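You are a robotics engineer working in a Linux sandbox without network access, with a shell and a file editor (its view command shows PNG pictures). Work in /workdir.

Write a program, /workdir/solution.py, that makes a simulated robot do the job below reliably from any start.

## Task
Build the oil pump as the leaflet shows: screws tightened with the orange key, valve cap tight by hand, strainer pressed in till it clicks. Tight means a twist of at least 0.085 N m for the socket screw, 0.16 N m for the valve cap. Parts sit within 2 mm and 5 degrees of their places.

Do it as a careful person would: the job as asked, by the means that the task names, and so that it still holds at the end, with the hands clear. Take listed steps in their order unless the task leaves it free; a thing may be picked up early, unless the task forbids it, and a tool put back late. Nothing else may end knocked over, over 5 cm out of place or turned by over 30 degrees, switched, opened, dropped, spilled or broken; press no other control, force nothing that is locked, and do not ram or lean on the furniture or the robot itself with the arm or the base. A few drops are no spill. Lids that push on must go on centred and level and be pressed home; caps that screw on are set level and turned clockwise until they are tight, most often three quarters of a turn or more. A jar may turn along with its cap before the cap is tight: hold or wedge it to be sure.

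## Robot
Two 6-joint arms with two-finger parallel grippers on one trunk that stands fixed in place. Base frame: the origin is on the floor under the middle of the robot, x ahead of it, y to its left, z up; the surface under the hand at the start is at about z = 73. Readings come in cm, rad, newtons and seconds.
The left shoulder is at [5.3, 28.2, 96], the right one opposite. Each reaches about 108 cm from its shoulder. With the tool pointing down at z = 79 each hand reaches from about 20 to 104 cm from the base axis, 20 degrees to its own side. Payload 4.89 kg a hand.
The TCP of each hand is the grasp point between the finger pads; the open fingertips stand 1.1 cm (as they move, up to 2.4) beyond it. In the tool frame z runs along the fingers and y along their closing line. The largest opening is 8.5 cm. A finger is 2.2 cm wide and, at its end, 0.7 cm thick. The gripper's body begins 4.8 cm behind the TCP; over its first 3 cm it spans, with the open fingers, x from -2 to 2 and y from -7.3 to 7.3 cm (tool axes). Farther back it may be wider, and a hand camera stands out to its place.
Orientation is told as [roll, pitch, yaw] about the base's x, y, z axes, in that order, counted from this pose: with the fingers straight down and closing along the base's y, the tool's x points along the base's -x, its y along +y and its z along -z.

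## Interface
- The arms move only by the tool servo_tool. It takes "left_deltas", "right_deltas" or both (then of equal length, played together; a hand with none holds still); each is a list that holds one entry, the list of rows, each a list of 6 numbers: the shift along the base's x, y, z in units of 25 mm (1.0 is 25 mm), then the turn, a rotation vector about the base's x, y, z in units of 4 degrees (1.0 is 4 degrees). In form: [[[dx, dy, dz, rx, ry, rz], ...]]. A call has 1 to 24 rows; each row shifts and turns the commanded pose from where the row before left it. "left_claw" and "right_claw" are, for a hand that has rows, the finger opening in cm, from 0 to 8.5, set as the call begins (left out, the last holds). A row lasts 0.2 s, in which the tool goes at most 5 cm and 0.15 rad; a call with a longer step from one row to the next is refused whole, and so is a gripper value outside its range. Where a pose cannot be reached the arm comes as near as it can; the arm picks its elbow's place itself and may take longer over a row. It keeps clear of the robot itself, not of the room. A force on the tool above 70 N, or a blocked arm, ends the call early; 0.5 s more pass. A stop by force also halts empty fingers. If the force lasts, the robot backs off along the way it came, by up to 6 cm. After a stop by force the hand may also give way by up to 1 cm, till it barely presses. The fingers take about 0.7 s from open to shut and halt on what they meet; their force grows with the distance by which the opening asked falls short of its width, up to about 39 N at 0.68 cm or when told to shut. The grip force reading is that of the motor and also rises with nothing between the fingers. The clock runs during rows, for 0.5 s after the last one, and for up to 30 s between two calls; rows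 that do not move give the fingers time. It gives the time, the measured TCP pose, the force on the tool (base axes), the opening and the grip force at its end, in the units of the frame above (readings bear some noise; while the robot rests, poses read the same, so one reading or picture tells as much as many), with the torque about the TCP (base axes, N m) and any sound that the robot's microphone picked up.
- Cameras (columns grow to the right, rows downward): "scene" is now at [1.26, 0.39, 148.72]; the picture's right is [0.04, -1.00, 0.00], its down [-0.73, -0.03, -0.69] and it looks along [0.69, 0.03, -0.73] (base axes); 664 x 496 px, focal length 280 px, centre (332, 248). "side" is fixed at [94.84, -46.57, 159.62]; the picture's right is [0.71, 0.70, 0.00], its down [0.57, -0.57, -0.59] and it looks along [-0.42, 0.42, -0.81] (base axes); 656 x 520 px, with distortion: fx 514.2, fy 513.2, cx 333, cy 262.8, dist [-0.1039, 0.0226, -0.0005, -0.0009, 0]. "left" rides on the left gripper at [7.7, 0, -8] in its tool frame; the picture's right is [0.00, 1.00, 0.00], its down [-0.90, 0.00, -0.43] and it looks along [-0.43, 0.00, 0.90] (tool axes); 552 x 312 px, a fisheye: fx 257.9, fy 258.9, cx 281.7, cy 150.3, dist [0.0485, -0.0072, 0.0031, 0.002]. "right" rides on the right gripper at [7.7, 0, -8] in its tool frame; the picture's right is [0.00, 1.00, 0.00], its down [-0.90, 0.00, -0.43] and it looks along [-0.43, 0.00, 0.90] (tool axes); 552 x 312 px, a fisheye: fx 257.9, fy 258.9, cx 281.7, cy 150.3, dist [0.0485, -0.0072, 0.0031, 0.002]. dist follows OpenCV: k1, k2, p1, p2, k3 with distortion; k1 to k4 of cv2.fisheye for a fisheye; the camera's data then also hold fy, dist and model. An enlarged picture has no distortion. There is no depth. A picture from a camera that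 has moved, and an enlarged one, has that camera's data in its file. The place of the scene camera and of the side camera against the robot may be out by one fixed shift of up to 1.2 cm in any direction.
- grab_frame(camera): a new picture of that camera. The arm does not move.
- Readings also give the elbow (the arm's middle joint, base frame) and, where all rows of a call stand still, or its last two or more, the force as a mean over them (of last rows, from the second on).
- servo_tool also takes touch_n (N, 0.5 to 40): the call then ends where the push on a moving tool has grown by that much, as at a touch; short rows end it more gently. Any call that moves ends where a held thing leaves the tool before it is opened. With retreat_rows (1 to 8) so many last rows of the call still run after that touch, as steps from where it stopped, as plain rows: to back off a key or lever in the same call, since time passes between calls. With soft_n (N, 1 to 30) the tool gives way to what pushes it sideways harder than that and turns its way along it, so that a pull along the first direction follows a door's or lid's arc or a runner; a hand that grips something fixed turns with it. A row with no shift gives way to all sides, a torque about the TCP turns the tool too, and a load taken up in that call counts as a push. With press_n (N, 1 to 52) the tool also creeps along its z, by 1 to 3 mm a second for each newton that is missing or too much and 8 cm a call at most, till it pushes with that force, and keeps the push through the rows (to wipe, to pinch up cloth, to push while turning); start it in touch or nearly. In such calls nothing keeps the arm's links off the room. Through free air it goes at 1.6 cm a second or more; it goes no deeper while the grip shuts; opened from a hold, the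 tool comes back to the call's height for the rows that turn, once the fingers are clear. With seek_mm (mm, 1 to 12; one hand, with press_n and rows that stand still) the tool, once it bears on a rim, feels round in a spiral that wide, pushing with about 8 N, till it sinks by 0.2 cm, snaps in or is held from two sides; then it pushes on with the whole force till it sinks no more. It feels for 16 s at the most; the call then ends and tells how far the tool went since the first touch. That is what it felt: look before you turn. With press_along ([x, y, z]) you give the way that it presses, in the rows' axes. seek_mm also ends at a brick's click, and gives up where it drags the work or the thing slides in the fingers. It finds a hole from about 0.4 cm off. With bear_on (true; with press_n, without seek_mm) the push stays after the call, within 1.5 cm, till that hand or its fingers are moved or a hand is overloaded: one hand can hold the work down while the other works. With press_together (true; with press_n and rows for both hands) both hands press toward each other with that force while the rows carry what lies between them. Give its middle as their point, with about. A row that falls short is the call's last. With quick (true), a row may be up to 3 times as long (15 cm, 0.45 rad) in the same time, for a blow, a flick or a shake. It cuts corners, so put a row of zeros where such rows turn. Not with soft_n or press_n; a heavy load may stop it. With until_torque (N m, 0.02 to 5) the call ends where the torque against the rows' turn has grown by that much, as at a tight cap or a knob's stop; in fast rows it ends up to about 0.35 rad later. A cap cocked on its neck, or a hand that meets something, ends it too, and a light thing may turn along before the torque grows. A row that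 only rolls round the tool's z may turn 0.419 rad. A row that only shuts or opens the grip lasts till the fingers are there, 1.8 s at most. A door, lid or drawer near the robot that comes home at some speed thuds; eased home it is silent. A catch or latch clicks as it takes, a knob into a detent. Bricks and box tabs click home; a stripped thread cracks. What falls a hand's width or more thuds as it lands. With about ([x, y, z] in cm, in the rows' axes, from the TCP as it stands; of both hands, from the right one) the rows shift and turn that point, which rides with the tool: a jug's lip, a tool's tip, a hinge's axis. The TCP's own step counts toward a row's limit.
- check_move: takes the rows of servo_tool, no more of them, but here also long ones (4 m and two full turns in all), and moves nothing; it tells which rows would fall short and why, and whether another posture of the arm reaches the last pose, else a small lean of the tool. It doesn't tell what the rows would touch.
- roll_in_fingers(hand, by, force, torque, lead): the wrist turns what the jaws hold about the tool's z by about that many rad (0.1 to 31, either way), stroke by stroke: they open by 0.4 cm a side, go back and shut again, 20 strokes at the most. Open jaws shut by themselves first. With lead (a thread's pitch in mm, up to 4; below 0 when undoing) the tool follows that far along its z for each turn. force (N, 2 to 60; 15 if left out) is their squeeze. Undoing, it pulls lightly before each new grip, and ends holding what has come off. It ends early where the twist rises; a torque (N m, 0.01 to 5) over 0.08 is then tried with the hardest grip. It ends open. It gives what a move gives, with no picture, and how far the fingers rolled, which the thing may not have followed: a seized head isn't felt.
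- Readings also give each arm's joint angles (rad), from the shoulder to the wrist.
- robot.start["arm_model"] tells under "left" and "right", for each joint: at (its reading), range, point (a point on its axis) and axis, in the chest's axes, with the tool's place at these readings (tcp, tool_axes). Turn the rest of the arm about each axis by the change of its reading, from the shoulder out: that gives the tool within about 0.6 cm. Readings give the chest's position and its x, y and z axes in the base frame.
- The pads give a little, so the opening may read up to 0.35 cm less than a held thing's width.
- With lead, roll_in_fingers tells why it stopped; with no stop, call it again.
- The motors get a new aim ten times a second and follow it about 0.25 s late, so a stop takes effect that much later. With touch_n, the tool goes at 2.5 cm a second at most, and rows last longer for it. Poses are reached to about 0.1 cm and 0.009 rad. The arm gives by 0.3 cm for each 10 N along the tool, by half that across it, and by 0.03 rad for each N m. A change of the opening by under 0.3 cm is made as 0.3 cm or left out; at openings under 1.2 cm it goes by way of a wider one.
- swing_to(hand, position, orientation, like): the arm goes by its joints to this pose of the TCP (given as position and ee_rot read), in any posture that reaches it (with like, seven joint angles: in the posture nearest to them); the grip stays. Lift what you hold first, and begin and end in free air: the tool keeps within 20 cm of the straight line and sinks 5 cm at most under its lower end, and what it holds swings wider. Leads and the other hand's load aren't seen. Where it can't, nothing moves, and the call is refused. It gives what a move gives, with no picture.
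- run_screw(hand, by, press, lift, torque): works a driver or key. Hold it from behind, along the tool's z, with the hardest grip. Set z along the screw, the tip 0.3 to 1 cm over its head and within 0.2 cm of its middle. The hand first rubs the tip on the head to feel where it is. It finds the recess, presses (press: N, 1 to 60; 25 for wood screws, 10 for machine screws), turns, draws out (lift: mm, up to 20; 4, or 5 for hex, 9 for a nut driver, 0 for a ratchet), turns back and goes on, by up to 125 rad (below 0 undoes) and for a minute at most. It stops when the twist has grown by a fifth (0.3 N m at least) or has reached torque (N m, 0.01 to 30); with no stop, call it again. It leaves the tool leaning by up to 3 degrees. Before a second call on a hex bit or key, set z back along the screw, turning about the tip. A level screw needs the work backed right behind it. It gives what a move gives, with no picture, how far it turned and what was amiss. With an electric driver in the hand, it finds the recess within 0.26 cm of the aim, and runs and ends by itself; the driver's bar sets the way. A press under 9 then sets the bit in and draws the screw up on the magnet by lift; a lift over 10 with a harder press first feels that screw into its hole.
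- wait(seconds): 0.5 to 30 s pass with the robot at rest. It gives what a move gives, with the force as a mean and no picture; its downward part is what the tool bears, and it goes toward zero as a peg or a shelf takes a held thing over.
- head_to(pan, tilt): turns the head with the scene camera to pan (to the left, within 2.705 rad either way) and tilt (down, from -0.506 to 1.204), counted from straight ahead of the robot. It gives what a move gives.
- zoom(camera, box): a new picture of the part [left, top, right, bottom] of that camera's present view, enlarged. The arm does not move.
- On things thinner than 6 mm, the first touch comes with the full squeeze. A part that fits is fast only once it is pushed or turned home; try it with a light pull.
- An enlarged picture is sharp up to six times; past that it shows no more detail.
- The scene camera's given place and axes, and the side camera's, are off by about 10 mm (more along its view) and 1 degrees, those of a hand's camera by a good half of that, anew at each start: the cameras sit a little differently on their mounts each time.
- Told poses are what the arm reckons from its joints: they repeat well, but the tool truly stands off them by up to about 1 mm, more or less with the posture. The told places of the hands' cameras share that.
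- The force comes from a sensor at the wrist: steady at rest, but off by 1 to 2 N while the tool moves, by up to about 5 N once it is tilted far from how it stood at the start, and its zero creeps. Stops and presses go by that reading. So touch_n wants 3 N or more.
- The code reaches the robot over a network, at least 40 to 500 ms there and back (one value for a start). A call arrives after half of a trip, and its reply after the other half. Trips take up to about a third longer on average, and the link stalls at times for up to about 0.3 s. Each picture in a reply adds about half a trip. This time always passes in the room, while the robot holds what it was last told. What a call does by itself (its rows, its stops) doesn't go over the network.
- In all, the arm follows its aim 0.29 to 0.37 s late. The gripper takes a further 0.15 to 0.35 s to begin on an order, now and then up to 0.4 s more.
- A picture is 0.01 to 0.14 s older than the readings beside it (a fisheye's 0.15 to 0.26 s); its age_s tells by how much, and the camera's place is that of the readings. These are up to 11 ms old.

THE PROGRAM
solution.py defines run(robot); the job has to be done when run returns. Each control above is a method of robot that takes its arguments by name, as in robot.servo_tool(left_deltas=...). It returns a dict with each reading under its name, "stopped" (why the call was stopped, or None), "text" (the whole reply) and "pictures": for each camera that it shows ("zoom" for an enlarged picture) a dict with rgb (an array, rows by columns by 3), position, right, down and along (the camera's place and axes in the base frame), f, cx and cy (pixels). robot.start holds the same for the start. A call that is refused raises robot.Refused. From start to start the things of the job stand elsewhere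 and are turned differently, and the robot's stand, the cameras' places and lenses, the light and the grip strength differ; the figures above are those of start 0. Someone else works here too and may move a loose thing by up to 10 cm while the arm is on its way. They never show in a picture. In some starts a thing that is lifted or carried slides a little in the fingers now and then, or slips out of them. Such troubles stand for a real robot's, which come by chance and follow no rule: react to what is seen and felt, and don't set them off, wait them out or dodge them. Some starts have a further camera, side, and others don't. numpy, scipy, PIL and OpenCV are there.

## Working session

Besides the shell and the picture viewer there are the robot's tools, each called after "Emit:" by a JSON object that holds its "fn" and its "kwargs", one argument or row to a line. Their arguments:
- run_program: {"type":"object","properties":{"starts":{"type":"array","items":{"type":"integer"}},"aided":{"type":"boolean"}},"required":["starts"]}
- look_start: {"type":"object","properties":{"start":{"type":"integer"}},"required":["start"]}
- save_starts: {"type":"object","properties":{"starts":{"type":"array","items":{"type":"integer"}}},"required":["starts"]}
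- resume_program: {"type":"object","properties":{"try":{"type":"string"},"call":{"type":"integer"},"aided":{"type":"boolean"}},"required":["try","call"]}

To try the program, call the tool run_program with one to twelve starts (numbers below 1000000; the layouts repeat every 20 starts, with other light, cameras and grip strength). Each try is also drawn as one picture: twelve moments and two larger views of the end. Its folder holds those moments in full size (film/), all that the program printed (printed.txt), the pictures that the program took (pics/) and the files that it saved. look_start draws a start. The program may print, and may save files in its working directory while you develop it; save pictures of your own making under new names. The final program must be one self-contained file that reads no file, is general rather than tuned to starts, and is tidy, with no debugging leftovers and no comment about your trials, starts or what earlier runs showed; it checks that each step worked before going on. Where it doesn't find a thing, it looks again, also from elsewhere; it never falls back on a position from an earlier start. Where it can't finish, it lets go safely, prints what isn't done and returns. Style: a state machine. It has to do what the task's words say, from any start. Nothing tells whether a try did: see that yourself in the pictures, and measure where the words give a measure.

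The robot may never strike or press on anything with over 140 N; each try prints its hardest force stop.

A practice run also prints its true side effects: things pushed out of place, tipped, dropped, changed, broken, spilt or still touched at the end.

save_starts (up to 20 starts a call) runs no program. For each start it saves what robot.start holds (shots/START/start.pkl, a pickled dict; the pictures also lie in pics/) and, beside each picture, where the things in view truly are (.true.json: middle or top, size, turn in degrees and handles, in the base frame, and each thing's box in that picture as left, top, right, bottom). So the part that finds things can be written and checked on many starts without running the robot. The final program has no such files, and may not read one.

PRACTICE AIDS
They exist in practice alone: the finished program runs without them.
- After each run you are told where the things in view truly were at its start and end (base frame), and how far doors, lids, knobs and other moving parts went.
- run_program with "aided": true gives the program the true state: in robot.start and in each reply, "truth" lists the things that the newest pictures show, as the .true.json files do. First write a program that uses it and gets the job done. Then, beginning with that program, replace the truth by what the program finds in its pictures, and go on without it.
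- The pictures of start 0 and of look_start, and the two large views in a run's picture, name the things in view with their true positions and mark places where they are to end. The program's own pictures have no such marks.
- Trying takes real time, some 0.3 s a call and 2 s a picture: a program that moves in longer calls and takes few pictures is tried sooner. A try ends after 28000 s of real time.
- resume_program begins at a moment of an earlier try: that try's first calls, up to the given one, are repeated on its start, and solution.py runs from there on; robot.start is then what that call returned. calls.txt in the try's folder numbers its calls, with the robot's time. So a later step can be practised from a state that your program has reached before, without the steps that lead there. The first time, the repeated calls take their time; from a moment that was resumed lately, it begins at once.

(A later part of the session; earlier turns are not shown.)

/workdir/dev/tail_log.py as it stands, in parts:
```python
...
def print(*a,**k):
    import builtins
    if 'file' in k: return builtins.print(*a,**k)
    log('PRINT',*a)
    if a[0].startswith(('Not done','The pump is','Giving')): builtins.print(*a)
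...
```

Emit:
{"fn": "run_program", "kwargs": {
  "starts": [305,310,315,300,301,306,309,313,317,318],
  "aided": false
}}

```text
start 305: the program ran to its end; ended at 1851 s after 699 calls; force stops 0; side effects: none; picture: runs/025_start305/film.png
truly, at the start (base frame, cm): oil pump middle [57.0, 13.5, 76.0], turned -90.0 degrees; long-shafted pump gear middle [68.5, 51.2, 77.1], turned 29.0 degrees; short-shafted pump gear middle [63.2, 36.2, 76.0], turned -173.0 degrees; locating pin middle [50.2, -26.5, 74.2], turned -90.0 degrees; locating pin middle [51.1, -20.0, 75.1], turned -5.0 degrees; pump cover middle [70.0, -8.3, 75.0], turned 97.0 degrees; relief plunger middle [56.1, 25.2, 75.2], turned -21.0 degrees; relief spring middle [47.7, 35.8, 74.6], turned -164.0 degrees; socket screw middle [52.2, -14.0, 74.3], turned -49.0 degrees; socket screw middle [59.3, -18.6, 74.3], turned 150.0 degrees; socket screw middle [56.4, -27.1, 73.4], turned -98.0 degrees; valve cap middle [70.4, 42.6, 75.2], turned -143.0 degrees; oil strainer middle [56.2, 53.2, 75.0], turned -8.0 degrees; t-handled hex key middle [64.6, -17.9, 79.0], turned -94.0 degrees; pump cover parts board middle [61.0, -10.7, 75.4], turned -94.0 degrees; pump gear parts board middle [61.0, 39.0, 74.0], turned -90.0 degrees
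truly, at the end (base frame, cm): oil pump middle [57.0, 13.5, 76.0], turned -90.0 degrees; long-shafted pump gear middle [57.0, 15.0, 78.2], turned -7.0 degrees; short-shafted pump gear middle [57.0, 12.0, 77.1], turned 98.0 degrees; locating pin middle [58.9, 9.9, 77.8], turned 0.0 degrees; locating pin middle [58.9, 17.1, 77.8], turned 76.0 degrees; pump cover middle [57.0, 13.5, 78.2], turned -90.0 degrees; relief plunger middle [57.0, 19.9, 78.0], turned -33.0 degrees; relief spring middle [57.0, 19.9, 78.8], turned 171.0 degrees; socket screw middle [55.1, 9.7, 78.0], turned -1.0 degrees; socket screw middle [59.2, 13.5, 78.0], turned -14.0 degrees; socket screw middle [55.1, 17.3, 78.0], turned -29.0 degrees; valve cap middle [57.0, 19.9, 79.5], turned -128.0 degrees; oil strainer middle [57.0, 6.9, 79.4], turned -62.0 degrees; yellow test lead middle [60.3, -33.0, 73.3]; t-handled hex key middle [64.6, -17.7, 79.0], turned -94.0 degrees; blue test lead middle [60.3, -39.0, 73.3]
short gear: the part stands 0.9 cm too high
short gear: the part stands 1.0 cm too high
screw 1 tight: the screw did not turn on: the bit has found no recess
The pump is built.

start 310: the program ran to its end; ended at 2190 s after 925 calls; force stops 0; side effects: none; picture: runs/025_start310/film.png
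truly, at the start (base frame, cm): oil pump middle [56.2, 3.6, 76.0], turned -112.0 degrees; long-shafted pump gear middle [53.5, 30.5, 76.2], turned -22.0 degrees; short-shafted pump gear middle [55.0, 40.5, 76.0], turned -17.0 degrees; locating pin middle [56.5, -31.4, 75.1], turned 73.0 degrees; locating pin middle [73.2, -7.2, 74.2], turned 51.0 degrees; pump cover middle [71.0, -19.3, 75.3], turned 171.0 degrees; relief plunger middle [77.7, 25.4, 76.1], turned 58.0 degrees; relief spring middle [71.9, 28.1, 75.5], turned -135.0 degrees; socket screw middle [56.4, -19.6, 74.3], turned 36.0 degrees; socket screw middle [55.8, -25.9, 74.3], turned 33.0 degrees; socket screw middle [63.6, -32.8, 74.3], turned 82.0 degrees; valve cap middle [75.8, 33.0, 75.2], turned 103.0 degrees; oil strainer middle [71.9, 39.2, 75.9], turned 76.0 degrees; t-handled hex key middle [70.0, -29.0, 79.0], turned -90.0 degrees; pump cover parts board middle [66.0, -22.0, 75.4], turned -90.0 degrees; pump gear parts board middle [66.7, 29.0, 74.0], turned -86.0 degrees
truly, at the end (base frame, cm): oil pump middle [56.2, 3.6, 76.0], turned -112.0 degrees; long-shafted pump gear middle [56.8, 5.0, 78.2], turned -31.0 degrees; short-shafted pump gear middle [55.7, 2.2, 77.1], turned -104.0 degrees; locating pin middle [59.3, 6.2, 77.8], turned 145.0 degrees; locating pin middle [56.6, -0.4, 77.8], turned 99.0 degrees; pump cover middle [56.2, 3.6, 78.2], turned -112.0 degrees; relief plunger middle [58.5, 9.6, 78.0], turned 38.0 degrees; relief spring middle [58.5, 9.6, 78.8], turned -151.0 degrees; socket screw middle [55.8, 7.8, 78.0], turned -84.0 degrees; socket screw middle [53.0, 0.8, 78.0], turned -24.0 degrees; socket screw middle [58.2, 2.8, 78.0], turned -79.0 degrees; valve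 cap middle [58.6, 9.6, 79.5], turned 111.0 degrees; oil strainer middle [53.7, -2.5, 79.4], turned 32.0 degrees; t-handled hex key middle [70.1, -29.0, 79.0], turned -90.0 degrees; pump gear parts board middle [66.7, 29.0, 74.0], turned -86.0 degrees; yellow test lead middle [65.3, -43.0, 73.3]
short gear: the part stands 1.0 cm too high
screw 1: the right arm was stopped: stopped in row 6 (right hand): the held thing left the tool; the commanded pose is now the measured one
The pump is built.

start 315: the program ran to its end; ended at 2045 s after 788 calls; force stops 0; side effects: none; picture: runs/025_start315/film.png
truly, at the start (base frame, cm): oil pump middle [67.0, -1.5, 76.0], turned -90.0 degrees; long-shafted pump gear middle [57.7, 17.6, 76.2], turned 86.0 degrees; short-shafted pump gear middle [75.0, 33.2, 76.0], turned 70.0 degrees; locating pin middle [76.7, -40.8, 74.2], turned -63.0 degrees; locating pin middle [68.9, -18.8, 75.1], turned 172.0 degrees; pump cover middle [79.7, -21.4, 75.0], turned 38.0 degrees; relief plunger middle [68.4, 22.5, 76.1], turned 44.0 degrees; relief spring middle [84.1, 20.1, 74.6], turned -99.0 degrees; socket screw middle [70.5, -23.4, 74.3], turned 12.0 degrees; socket screw middle [61.1, -31.8, 74.3], turned -24.0 degrees; socket screw middle [60.7, -37.0, 74.3], turned -106.0 degrees; valve cap middle [76.2, 22.4, 75.2], turned -63.0 degrees; oil strainer middle [82.2, 27.5, 75.9], turned -169.0 degrees; t-handled hex key middle [75.0, -34.0, 79.0], turned -90.0 degrees; pump cover parts board middle [71.0, -27.0, 75.4], turned -90.0 degrees; yellow test lead middle [70.3, -48.0, 73.3]
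truly, at the end (base frame, cm): oil pump middle [67.0, -1.5, 76.0], turned -90.0 degrees; long-shafted pump gear middle [67.0, 0.0, 78.2], turned 77.0 degrees; short-shafted pump gear middle [67.0, -3.0, 77.1], turned 13.0 degrees; locating pin middle [68.9, -5.1, 77.8], turned -127.0 degrees; locating pin middle [68.8, 2.1, 77.8], turned -99.0 degrees; pump cover middle [67.0, -1.5, 78.2], turned -89.0 degrees; relief plunger middle [66.9, 4.9, 78.0], turned 28.0 degrees; relief spring middle [66.9, 4.9, 78.8], turned -121.0 degrees; socket screw middle [65.1, -5.3, 78.0], turned -19.0 degrees; socket screw middle [65.1, 2.3, 78.0], turned -84.0 degrees; socket screw middle [69.2, -1.5, 78.0], turned -82.0 degrees; valve cap middle [66.9, 4.9, 79.5], turned -20.0 degrees; oil strainer middle [67.0, -8.1, 79.4], turned 159.0 degrees; t-handled hex key middle [75.0, -33.8, 79.0], turned -90.0 degrees; pump gear parts board middle [71.0, 24.0, 74.0], turned -90.0 degrees; pump cover parts board middle [71.0, -26.9, 75.4], turned -90.0 degrees
short gear: the part stands 1.0 cm too high
screw 1: the part leaves the other hand no room
screw 1: the hands cannot meet
The pump is built.

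start 300: the program ran to its end; ended at 1983 s after 732 calls; force stops 0; side effects: none; picture: runs/025_start300/film.png
truly, at the start (base frame, cm): oil pump middle [67.0, -1.5, 76.0], turned -90.0 degrees; long-shafted pump gear middle [62.7, 21.2, 77.1], turned 131.0 degrees; short-shafted pump gear middle [68.4, 40.9, 74.6], turned -164.0 degrees; locating pin middle [57.8, -22.1, 74.2], turned 164.0 degrees; locating pin middle [84.5, -20.8, 74.2], turned -145.0 degrees; pump cover middle [76.4, -18.1, 75.3], turned -143.0 degrees; relief plunger middle [82.0, 23.7, 76.1], turned 108.0 degrees; relief spring middle [80.1, 14.4, 75.5], turned 42.0 degrees; socket screw middle [57.4, -28.3, 73.4], turned -118.0 degrees; socket screw middle [67.5, -34.1, 74.3], turned 39.0 degrees; socket screw middle [60.1, -38.5, 74.3], turned 126.0 degrees; valve cap middle [79.2, 18.8, 75.2], turned -146.0 degrees; oil strainer middle [77.1, 35.0, 75.9], turned 12.0 degrees; t-handled hex key middle [75.0, -34.0, 79.0], turned -90.0 degrees; pump cover parts board middle [71.0, -27.0, 75.4], turned -90.0 degrees; pump gear parts board middle [71.0, 23.7, 74.0], turned -94.0 degrees
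truly, at the end (base frame, cm): oil pump middle [67.0, -1.5, 76.0], turned -90.0 degrees; long-shafted pump gear middle [67.0, 0.0, 78.2], turned 115.0 degrees; short-shafted pump gear middle [67.0, -3.0, 77.1], turned -62.0 degrees; locating pin middle [68.9, -5.1, 77.8], turned -117.0 degrees; locating pin middle [68.9, 2.1, 77.8], turned -126.0 degrees; pump cover middle [67.0, -1.5, 78.2], turned -90.0 degrees; relief plunger middle [67.0, 4.9, 78.0], turned 85.0 degrees; relief spring middle [66.9, 4.8, 78.8], turned 30.0 degrees; socket screw middle [65.1, -5.3, 78.0], turned -3.0 degrees; socket screw middle [65.1, 2.3, 78.0], turned -29.0 degrees; socket screw middle [69.2, -1.5, 78.0], turned -52.0 degrees; valve cap middle [67.0, 4.9, 79.5], turned -136.0 degrees; oil strainer middle [67.0, -8.1, 79.4], turned -25.0 degrees; t-handled hex key middle [75.0, -34.0, 79.0], turned -90.0 degrees; pump gear parts board middle [71.0, 23.7, 74.0], turned -94.0 degrees; pump cover parts board middle [71.1, -27.0, 75.4], turned -90.0 degrees
screw 3 tight: the screw did not turn on: the bit has found no recess
The pump is built.

start 301: the program ran to its end; ended at 2662 s after 1029 calls; force stops 0; side effects: none; picture: runs/025_start301/film.png
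truly, at the start (base frame, cm): oil pump middle [69.6, -1.9, 76.0], turned -2.0 degrees; long-shafted pump gear middle [57.9, 14.4, 76.2], turned 67.0 degrees; short-shafted pump gear middle [85.9, 17.3, 74.8], turned 74.0 degrees; locating pin middle [71.7, -13.6, 75.1], turned -56.0 degrees; locating pin middle [77.7, -26.8, 75.1], turned -28.0 degrees; pump cover middle [81.2, -13.5, 74.8], turned -176.0 degrees; relief plunger middle [77.8, 14.2, 75.2], turned -13.0 degrees; relief spring middle [79.6, 34.0, 75.5], turned -101.0 degrees; socket screw middle [67.3, -21.7, 74.3], turned -173.0 degrees; socket screw middle [56.0, -27.4, 73.4], turned 116.0 degrees; socket screw middle [61.5, -32.6, 74.3], turned -23.0 degrees; valve cap middle [86.0, 28.4, 74.5], turned 87.0 degrees; oil strainer middle [76.6, 42.5, 75.0], turned 4.0 degrees; t-handled hex key middle [75.0, -29.0, 79.0], turned -90.0 degrees; pump cover parts board middle [71.0, -22.0, 75.4], turned -90.0 degrees; yellow test lead middle [70.3, -43.0, 73.3]
truly, at the end (base frame, cm): oil pump middle [69.6, -1.9, 76.0], turned -2.0 degrees; long-shafted pump gear middle [68.1, -1.8, 78.2], turned 55.0 degrees; short-shafted pump gear middle [71.1, -1.9, 77.1], turned -148.0 degrees; locating pin middle [66.1, 0.2, 77.8], turned -61.0 degrees; locating pin middle [73.3, -0.1, 77.8], turned 100.0 degrees; pump cover middle [69.6, -1.8, 78.2], turned -2.0 degrees; relief plunger middle [63.2, -1.6, 78.0], turned -29.0 degrees; relief spring middle [63.2, -1.6, 78.8], turned -135.0 degrees; socket screw middle [69.7, 0.3, 78.0], turned -59.0 degrees; socket screw middle [65.7, -3.6, 78.0], turned 121.0 degrees; socket screw middle [73.3, -3.9, 78.0], turned -83.0 degrees; valve cap middle [63.2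, -1.6, 79.5], turned -57.0 degrees; oil strainer middle [76.2, -2.2, 79.4], turned -25.0 degrees; t-handled hex key middle [75.1, -29.0, 79.0], turned -90.0 degrees; pump gear parts board middle [71.0, 29.0, 74.0], turned -90.0 degrees; yellow test lead middle [70.3, -43.0, 73.3]
screw 2 tight: the screw did not turn on: too slow
screw 2 tight: the screw did not turn on: the bit has found no recess
screw 3 tight: the screw did not turn on: too slow
screw 3 tight: the screw did not turn on: the bit has found no recess
screw 3 tight: the screw did not turn on: the bit has found no recess
screw 3 tight: the screw did not turn on: the bit has found no recess
The pump is built.

start 306: the program ran to its end; ended at 2046 s after 697 calls; force stops 0; side effects: none; picture: runs/025_start306/film.png
truly, at the start (base frame, cm): oil pump middle [57.9, 5.1, 76.0], turned 95.0 degrees; long-shafted pump gear middle [64.4, 40.1, 77.1], turned -169.0 degrees; short-shafted pump gear middle [64.5, 23.6, 76.0], turned 59.0 degrees; locating pin middle [52.6, -24.5, 74.2], turned 114.0 degrees; locating pin middle [79.1, -15.7, 74.2], turned 94.0 degrees; pump cover middle [68.5, -12.6, 75.2], turned -15.0 degrees; relief plunger middle [74.3, 14.8, 75.2], turned -4.0 degrees; relief spring middle [65.3, 30.1, 75.5], turned -69.0 degrees; socket screw middle [60.8, -19.5, 74.3], turned -46.0 degrees; socket screw middle [54.1, -28.9, 74.2], turned 145.0 degrees; socket screw middle [62.8, -31.2, 74.3], turned -85.0 degrees; valve cap middle [79.3, 20.0, 74.3], turned -10.0 degrees; oil strainer middle [79.1, 34.0, 74.6], turned 17.0 degrees; t-handled hex key middle [70.0, -29.0, 79.0], turned -90.0 degrees; pump gear parts board middle [65.1, 29.8, 74.0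], turned -91.0 degrees; pump cover parts board middle [66.0, -22.0, 75.4], turned -90.0 degrees
truly, at the end (base frame, cm): oil pump middle [57.9, 5.1, 76.0], turned 95.0 degrees; long-shafted pump gear middle [58.0, 3.6, 78.2], turned 151.0 degrees; short-shafted pump gear middle [57.8, 6.6, 77.1], turned -13.0 degrees; locating pin middle [55.7, 8.5, 77.8], turned -159.0 degrees; locating pin middle [56.3, 1.3, 77.8], turned -177.0 degrees; pump cover middle [57.9, 5.1, 78.2], turned 95.0 degrees; relief plunger middle [58.5, -1.3, 78.0], turned -21.0 degrees; relief spring middle [58.4, -1.3, 78.8], turned -92.0 degrees; socket screw middle [59.5, 9.0, 78.0], turned -5.0 degrees; socket screw middle [60.1, 1.5, 78.0], turned -79.0 degrees; socket screw middle [55.7, 4.9, 78.0], turned -43.0 degrees; valve cap middle [58.5, -1.3, 79.5], turned -67.0 degrees; oil strainer middle [57.3, 11.7, 79.4], turned -141.0 degrees; t-handled hex key middle [70.0, -29.1, 79.0], turned -90.0 degrees; pump gear parts board middle [65.1, 29.8, 74.0], turned -91.0 degrees; yellow test lead middle [65.3, -43.0, 73.3]
The pump is built.

start 309: the program ran to its end; ended at 2089 s after 826 calls; force stops 0; side effects: none; picture: runs/025_start309/film.png
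truly, at the start (base frame, cm): oil pump middle [54.3, 1.1, 76.0], turned -166.0 degrees; long-shafted pump gear middle [71.7, 35.0, 77.1], turned 69.0 degrees; short-shafted pump gear middle [71.3, 21.2, 76.0], turned 45.0 degrees; locating pin middle [61.9, -34.3, 75.1], turned -103.0 degrees; locating pin middle [60.7, -26.6, 75.1], turned 6.0 degrees; pump cover middle [66.4, -19.9, 75.2], turned 8.0 degrees; relief plunger middle [54.6, 37.4, 76.1], turned -101.0 degrees; relief spring middle [67.7, 16.5, 75.5], turned -74.0 degrees; socket screw middle [48.5, -19.0, 73.9], turned -174.0 degrees; socket screw middle [47.2, -25.3, 73.4], turned -128.0 degrees; socket screw middle [53.2, -36.7, 73.4], turned -80.0 degrees; valve cap middle [70.0, 27.2, 75.2], turned 81.0 degrees; oil strainer middle [62.7, 39.2, 75.9], turned 79.0 degrees; t-handled hex key middle [65.0, -29.0, 79.0], turned -90.0 degrees; yellow test lead middle [60.3, -43.0, 73.3]; yellow plug middle [75.9, -41.0, 73.7], turned 90.0 degrees
truly, at the end (base frame, cm): oil pump middle [54.3, 1.1, 76.0], turned -166.0 degrees; long-shafted pump gear middle [55.8, 1.5, 78.2], turned 33.0 degrees; short-shafted pump gear middle [52.8, 0.8, 77.1], turned 46.0 degrees; locating pin middle [51.3, -1.6, 77.8], turned -88.0 degrees; locating pin middle [58.3, 0.2, 77.8], turned 31.0 degrees; pump cover middle [54.3, 1.1, 78.2], turned -165.0 degrees; relief plunger middle [60.5, 2.7, 78.0], turned -134.0 degrees; relief spring middle [60.5, 2.7, 78.8], turned -88.0 degrees; socket screw middle [57.5, 3.9, 78.0], turned 12.0 degrees; socket screw middle [54.8, -1.0, 78.0], turned -81.0 degrees; socket screw middle [50.2, 2.1, 78.0], turned -93.0 degrees; valve cap middle [60.5, 2.7, 79.5], turned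 67.0 degrees; oil strainer middle [47.9, -0.4, 79.4], turned 40.0 degrees; t-handled hex key middle [65.1, -29.0, 79.0], turned 90.0 degrees; pump gear parts board middle [61.1, 27.8, 74.0], turned -98.0 degrees; yellow test lead middle [60.3, -43.0, 73.3]
screw 1 tight: the right arm was stopped: stopped in row 13 (right hand): the held thing left the tool; the commanded pose is now the measured one
screw 1 tight: the part leaves the other hand no room
screw 1 tight: the hands cannot meet
screw 3 tight: the screw did not turn on: the bit has found no recess
The pump is built.

start 313: the program ran to its end; ended at 1907 s after 704 calls; force stops 0; side effects: none; picture: runs/025_start313/film.png
truly, at the start (base frame, cm): oil pump middle [51.9, -5.7, 76.0], turned 25.0 degrees; long-shafted pump gear middle [64.9, 38.8, 74.5], turned -133.0 degrees; short-shafted pump gear middle [77.9, 17.9, 74.6], turned 141.0 degrees; locating pin middle [69.5, -46.3, 74.2], turned -31.0 degrees; locating pin middle [51.5, -43.2, 75.1], turned -103.0 degrees; pump cover middle [52.1, -21.7, 75.1], turned 49.0 degrees; relief plunger middle [58.0, 10.8, 76.1], turned 150.0 degrees; relief spring middle [61.6, 7.7, 75.5], turned 50.0 degrees; socket screw middle [51.2, -33.7, 74.3], turned -25.0 degrees; socket screw middle [50.5, -37.4, 74.3], turned -65.0 degrees; socket screw middle [57.2, -41.3, 74.3], turned 83.0 degrees; valve cap middle [66.8, 9.4, 75.2], turned 47.0 degrees; oil strainer middle [65.7, 19.6, 75.9], turned 143.0 degrees; t-handled hex key middle [65.0, -39.0, 79.0], turned -90.0 degrees; pump gear parts board middle [61.6, 19.8, 74.0], turned -94.0 degrees; pump cover parts board middle [61.0, -32.0, 75.4], turned -90.0 degrees
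truly, at the end (base frame, cm): oil pump middle [51.9, -5.7, 76.0], turned 25.0 degrees; long-shafted pump gear middle [50.5, -6.3, 78.2], turned -142.0 degrees; short-shafted pump gear middle [53.3, -5.1, 77.1], turned -151.0 degrees; locating pin middle [54.4, -2.5, 77.8], turned -155.0 degrees; locating pin middle [47.9, -5.5, 77.8], turned -53.0 degrees; pump cover middle [51.9, -5.7, 78.2], turned 25.0 degrees; relief plunger middle [46.1, -8.3, 78.0], turned 128.0 degrees; relief spring middle [46.1, -8.3, 78.8], turned 28.0 degrees; socket screw middle [56.1, -5.9, 78.0], turned -44.0 degrees; socket screw middle [51.0, -3.7, 78.0], turned -62.0 degrees; socket screw middle [49.2, -9.0, 78.0], turned -134.0 degrees; valve cap middle [46.1, -8.4, 79.5], turned 23.0 degrees; oil strainer middle [57.9, -3.0, 79.4], turned 115.0 degrees; t-handled hex key middle [64.9, -39.1, 79.0], turned -90.0 degrees; pump cover parts board middle [61.0, -32.0, 75.4], turned -90.0 degrees; pump gear parts board middle [61.6, 19.8, 74.0], turned -94.0 degrees
short gear: the part stands 1.0 cm too high
short gear: the part stands 1.0 cm too high
The pump is built.

start 317: the program ran to its end; ended at 2653 s after 1060 calls; force stops 0; side effects: none; picture: runs/025_start317/film.png
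truly, at the start (base frame, cm): oil pump middle [57.0, 8.5, 76.0], turned -90.0 degrees; long-shafted pump gear middle [54.3, 18.8, 75.0], turned -171.0 degrees; short-shafted pump gear middle [76.3, 30.4, 74.7], turned 87.0 degrees; locating pin middle [70.6, -3.2, 73.4], turned 7.0 degrees; locating pin middle [51.9, -15.7, 75.1], turned 150.0 degrees; pump cover middle [71.4, -19.8, 74.5], turned -109.0 degrees; relief plunger middle [66.4, 25.0, 76.1], turned -88.0 degrees; relief spring middle [64.5, 19.9, 74.6], turned 37.0 degrees; socket screw middle [60.5, -18.3, 74.3], turned -157.0 degrees; socket screw middle [49.8, -20.2, 74.3], turned -93.0 degrees; socket screw middle [49.8, -26.3, 74.3], turned -180.0 degrees; valve cap middle [65.9, 31.9, 75.2], turned 62.0 degrees; oil strainer middle [76.0, 41.8, 74.4], turned 61.0 degrees; pump gear parts board middle [61.5, 35.5, 74.0], turned -93.0 degrees; t-handled hex key middle [65.0, -24.0, 79.0], turned -90.0 degrees; red plug middle [75.9, 53.0, 73.7], turned 90.0 degrees
truly, at the end (base frame, cm): oil pump middle [57.0, 8.5, 76.0], turned -90.0 degrees; long-shafted pump gear middle [57.0, 10.1, 78.2], turned 33.0 degrees; short-shafted pump gear middle [57.0, 7.0, 77.1], turned 60.0 degrees; locating pin middle [58.9, 4.9, 77.8], turned 172.0 degrees; locating pin middle [58.9, 12.1, 77.8], turned 166.0 degrees; pump cover middle [57.0, 8.6, 78.2], turned -90.0 degrees; relief plunger middle [57.0, 14.9, 78.0], turned -91.0 degrees; relief spring middle [57.0, 15.0, 78.8], turned 34.0 degrees; socket screw middle [55.1, 12.3, 78.0], turned -33.0 degrees; socket screw middle [59.2, 8.5, 78.0], turned -6.0 degrees; socket screw middle [55.1, 4.7, 78.0], turned -23.0 degrees; valve cap middle [57.0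, 14.9, 79.5], turned 95.0 degrees; oil strainer middle [57.0, 1.9, 79.4], turned -131.0 degrees; t-handled hex key middle [65.0, -23.9, 79.0], turned -90.0 degrees; yellow test lead middle [60.3, -38.0, 73.3]; blue test lead middle [60.3, -44.0, 73.3]
long gear: the load has slipped from the left hand
long gear: the right arm was stopped: stopped in row 10 (right hand): the held thing left the tool; the commanded pose is now the measured one
short gear: the left arm was stopped: stopped in row 20 (left hand): the held thing left the tool; the commanded pose is now the measured one
screw 1: the right arm was stopped: stopped in row 4 (right hand): the held thing left the tool; the commanded pose is now the measured one
screw 1 tight: the screw did not turn on: the bit has found no recess
screw 1 tight: the screw did not turn on: the bit has found no recess
screw 3 tight: the screw did not turn on: too slow
The pump is built.

start 318: the program ran to its end; ended at 1913 s after 805 calls; force stops 0; side effects: none; picture: runs/025_start318/film.png
truly, at the start (base frame, cm): oil pump middle [59.8, 4.1, 76.0], turned 33.0 degrees; long-shafted pump gear middle [55.6, 34.7, 77.1], turned -13.0 degrees; short-shafted pump gear middle [52.9, 21.8, 75.1], turned -83.0 degrees; locating pin middle [53.3, -35.3, 74.2], turned -84.0 degrees; locating pin middle [63.9, -12.5, 75.1], turned -101.0 degrees; pump cover middle [74.3, -19.3, 75.1], turned -148.0 degrees; relief plunger middle [56.3, 43.1, 75.2], turned 154.0 degrees; relief spring middle [74.2, 14.1, 74.6], turned 82.0 degrees; socket screw middle [50.6, -21.3, 73.4], turned 126.0 degrees; socket screw middle [56.7, -29.0, 74.3], turned -7.0 degrees; socket screw middle [56.3, -31.9, 74.3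], turned -4.0 degrees; valve cap middle [77.3, 32.4, 75.2], turned 17.0 degrees; oil strainer middle [67.1, 38.5, 75.9], turned -169.0 degrees; t-handled hex key middle [70.0, -29.0, 79.0], turned -90.0 degrees; yellow plug middle [80.9, -41.0, 73.7], turned 90.0 degrees; yellow test lead middle [65.3, -43.0, 73.3]
truly, at the end (base frame, cm): oil pump middle [59.8, 4.1, 76.0], turned 33.0 degrees; long-shafted pump gear middle [58.5, 3.3, 78.2], turned -44.0 degrees; short-shafted pump gear middle [61.1, 4.9, 77.1], turned -55.0 degrees; locating pin middle [61.8, 7.6, 77.8], turned -35.0 degrees; locating pin middle [55.8, 3.7, 77.8], turned -83.0 degrees; pump cover middle [59.8, 4.1, 78.2], turned 33.0 degrees; relief plunger middle [54.4, 0.6, 78.0], turned 111.0 degrees; relief spring middle [54.4, 0.6, 78.8], turned 60.0 degrees; socket screw middle [57.7, 0.4, 78.0], turned 34.0 degrees; socket screw middle [64.0, 4.6, 78.0], turned -20.0 degrees; socket screw middle [58.6, 5.9, 78.0], turned 23.0 degrees; valve cap middle [54.4, 0.6, 79.5], turned -5.0 degrees; oil strainer middle [65.3, 7.7, 79.4], turned 162.0 degrees; t-handled hex key middle [70.2, -29.2, 79.0], turned -89.0 degrees; pump gear parts board middle [66.0, 29.0, 74.0], turned -90.0 degrees; yellow test lead middle [65.3, -43.0, 73.3]
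The pump is built.
```

```bash
cd /workdir; md5sum solution.py runs/025_start3*/solution.py | awk '{print $1}' | sort | uniq -c; grep -c "open(\|pickle\|truth" solution.py; python - <<'E'
import numpy as np
P=[(-1.5,0),(1.5,0),(-3.6,1.9),(3.6,1.9),(0,0),(-6.4,0),(-3.8,-1.9),(3.8,-1.9),(0,2.2),(6.6,0)]
D={305:((57.0,13.5,-90),"57.0 15.0 57.0 12.0 58.9 9.9 58.9 17.1 57.0 13.5 57.0 19.9 57.0 19.9 55.1 9.7 59.2 13.5 55.1 17.3 57.0 19.9 57.0 6.9"),
310:((56.2,3.6,-112),"56.8 5.0 55.7 2.2 59.3 6.2 56.6 -0.4 56.2 3.6 58.5 9.6 58.5 9.6 55.8 7.8 53.0 0.8 58.2 2.8 58.6 9.6 53.7 -2.5"),
315:((67,-1.5,-90),"67 0 67 -3 68.9 -5.1 68.8 2.1 67 -1.5 66.9 4.9 66.9 4.9 65.1 -5.3 65.1 2.3 69.2 -1.5 66.9 4.9 67 -8.1"),
300:((67,-1.5,-90),"67 0 67 -3 68.9 -5.1 68.9 2.1 67 -1.5 67 4.9 66.9 4.8 65.1 -5.3 65.1 2.3 69.2 -1.5 67 4.9 67 -8.1"),
301:((69.6,-1.9,-2),"68.1 -1.8 71.1 -1.9 66.1 0.2 73.3 -0.1 69.6 -1.8 63.2 -1.6 63.2 -1.6 69.7 0.3 65.7 -3.6 73.3 -3.9 63.2 -1.6 76.2 -2.2"),
306:((57.9,5.1,95),"58 3.6 57.8 6.6 55.7 8.5 56.3 1.3 57.9 5.1 58.5 -1.3 58.4 -1.3 59.5 9 60.1 1.5 55.7 4.9 58.5 -1.3 57.3 11.7"),
309:((54.3,1.1,-166),"55.8 1.5 52.8 0.8 51.3 -1.6 58.3 0.2 54.3 1.1 60.5 2.7 60.5 2.7 57.5 3.9 54.8 -1 50.2 2.1 60.5 2.7 47.9 -0.4"),
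313:((51.9,-5.7,25),"50.5 -6.3 53.3 -5.1 54.4 -2.5 47.9 -5.5 51.9 -5.7 46.1 -8.3 46.1 -8.3 56.1 -5.9 51 -3.7 49.2 -9 46.1 -8.4 57.9 -3"),
317:((57,8.5,-90),"57 10.1 57 7 58.9 4.9 58.9 12.1 57 8.6 57 14.9 57 15 55.1 12.3 59.2 8.5 55.1 4.7 57 14.9 57 1.9"),
318:((59.8,4.1,33),"58.5 3.3 61.1 4.9 61.8 7.6 55.8 3.7 59.8 4.1 54.4 0.6 54.4 0.6 57.7 0.4 64 4.6 58.6 5.9 54.4 0.6 65.3 7.7")}
for s,((x,y,a),t) in D.items():
    a=np.radians(a); R=np.array([[np.cos(a),-np.sin(a)],[np.sin(a),np.cos(a)]])
    q=(np.array(t.split(),float).reshape(-1,2)-(x,y))@R
    print(s,'worst offset mm %.1f'%(10*np.linalg.norm(q[:,None]-np.array(P),axis=2).min(1).max()))
E
```

```text
     11 1c4f83527915c0e515a8490842bb8731
0
305 worst offset mm 0.0
310 worst offset mm 1.2
315 worst offset mm 1.0
300 worst offset mm 1.4
301 worst offset mm 1.0
306 worst offset mm 0.6
309 worst offset mm 1.0
313 worst offset mm 1.0
317 worst offset mm 1.0
318 worst offset mm 0.6
```

View /workdir/runs/025_start309/film.png

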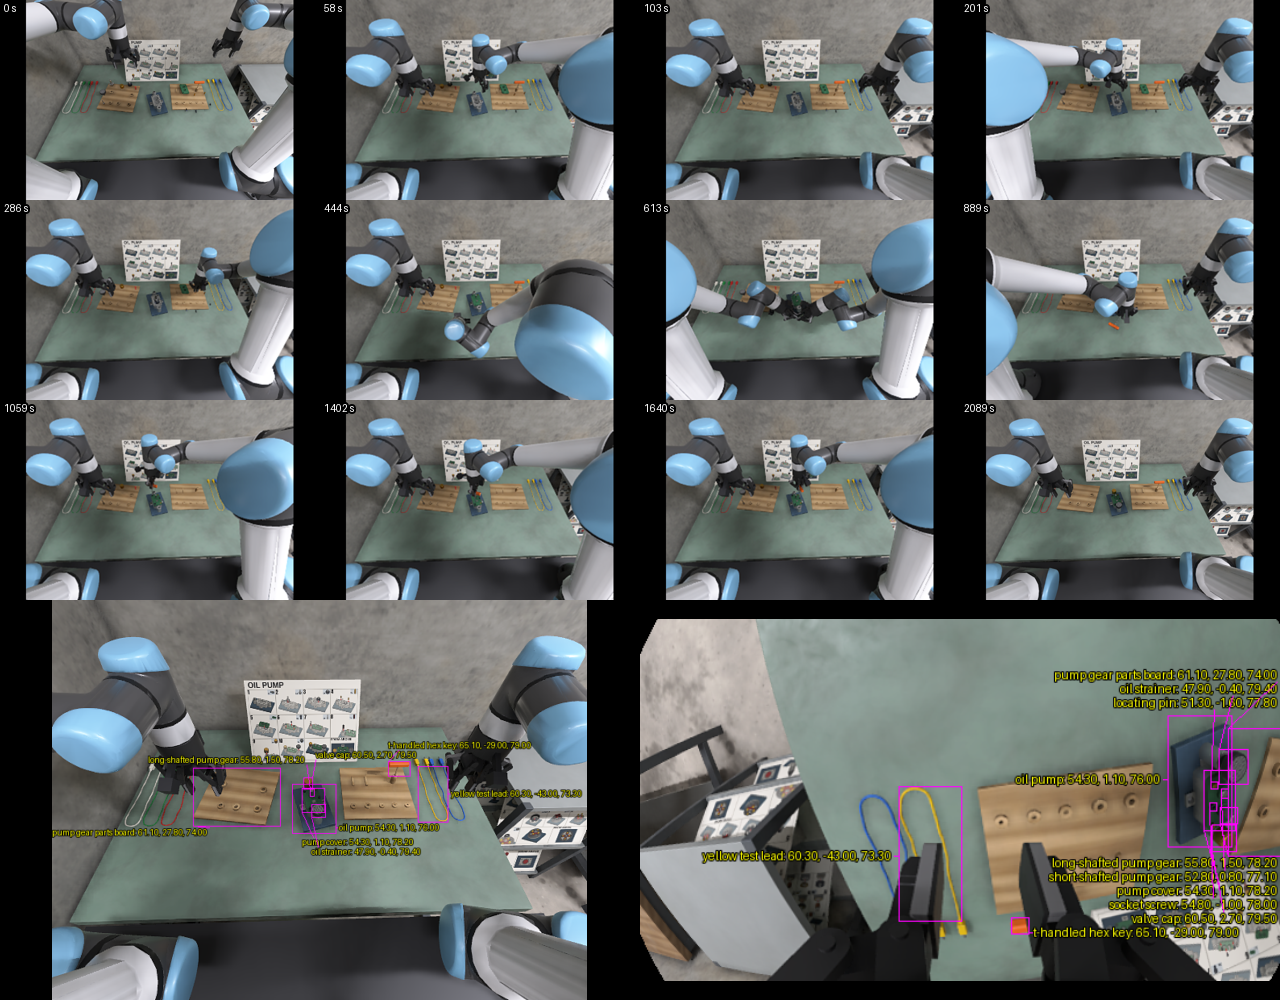

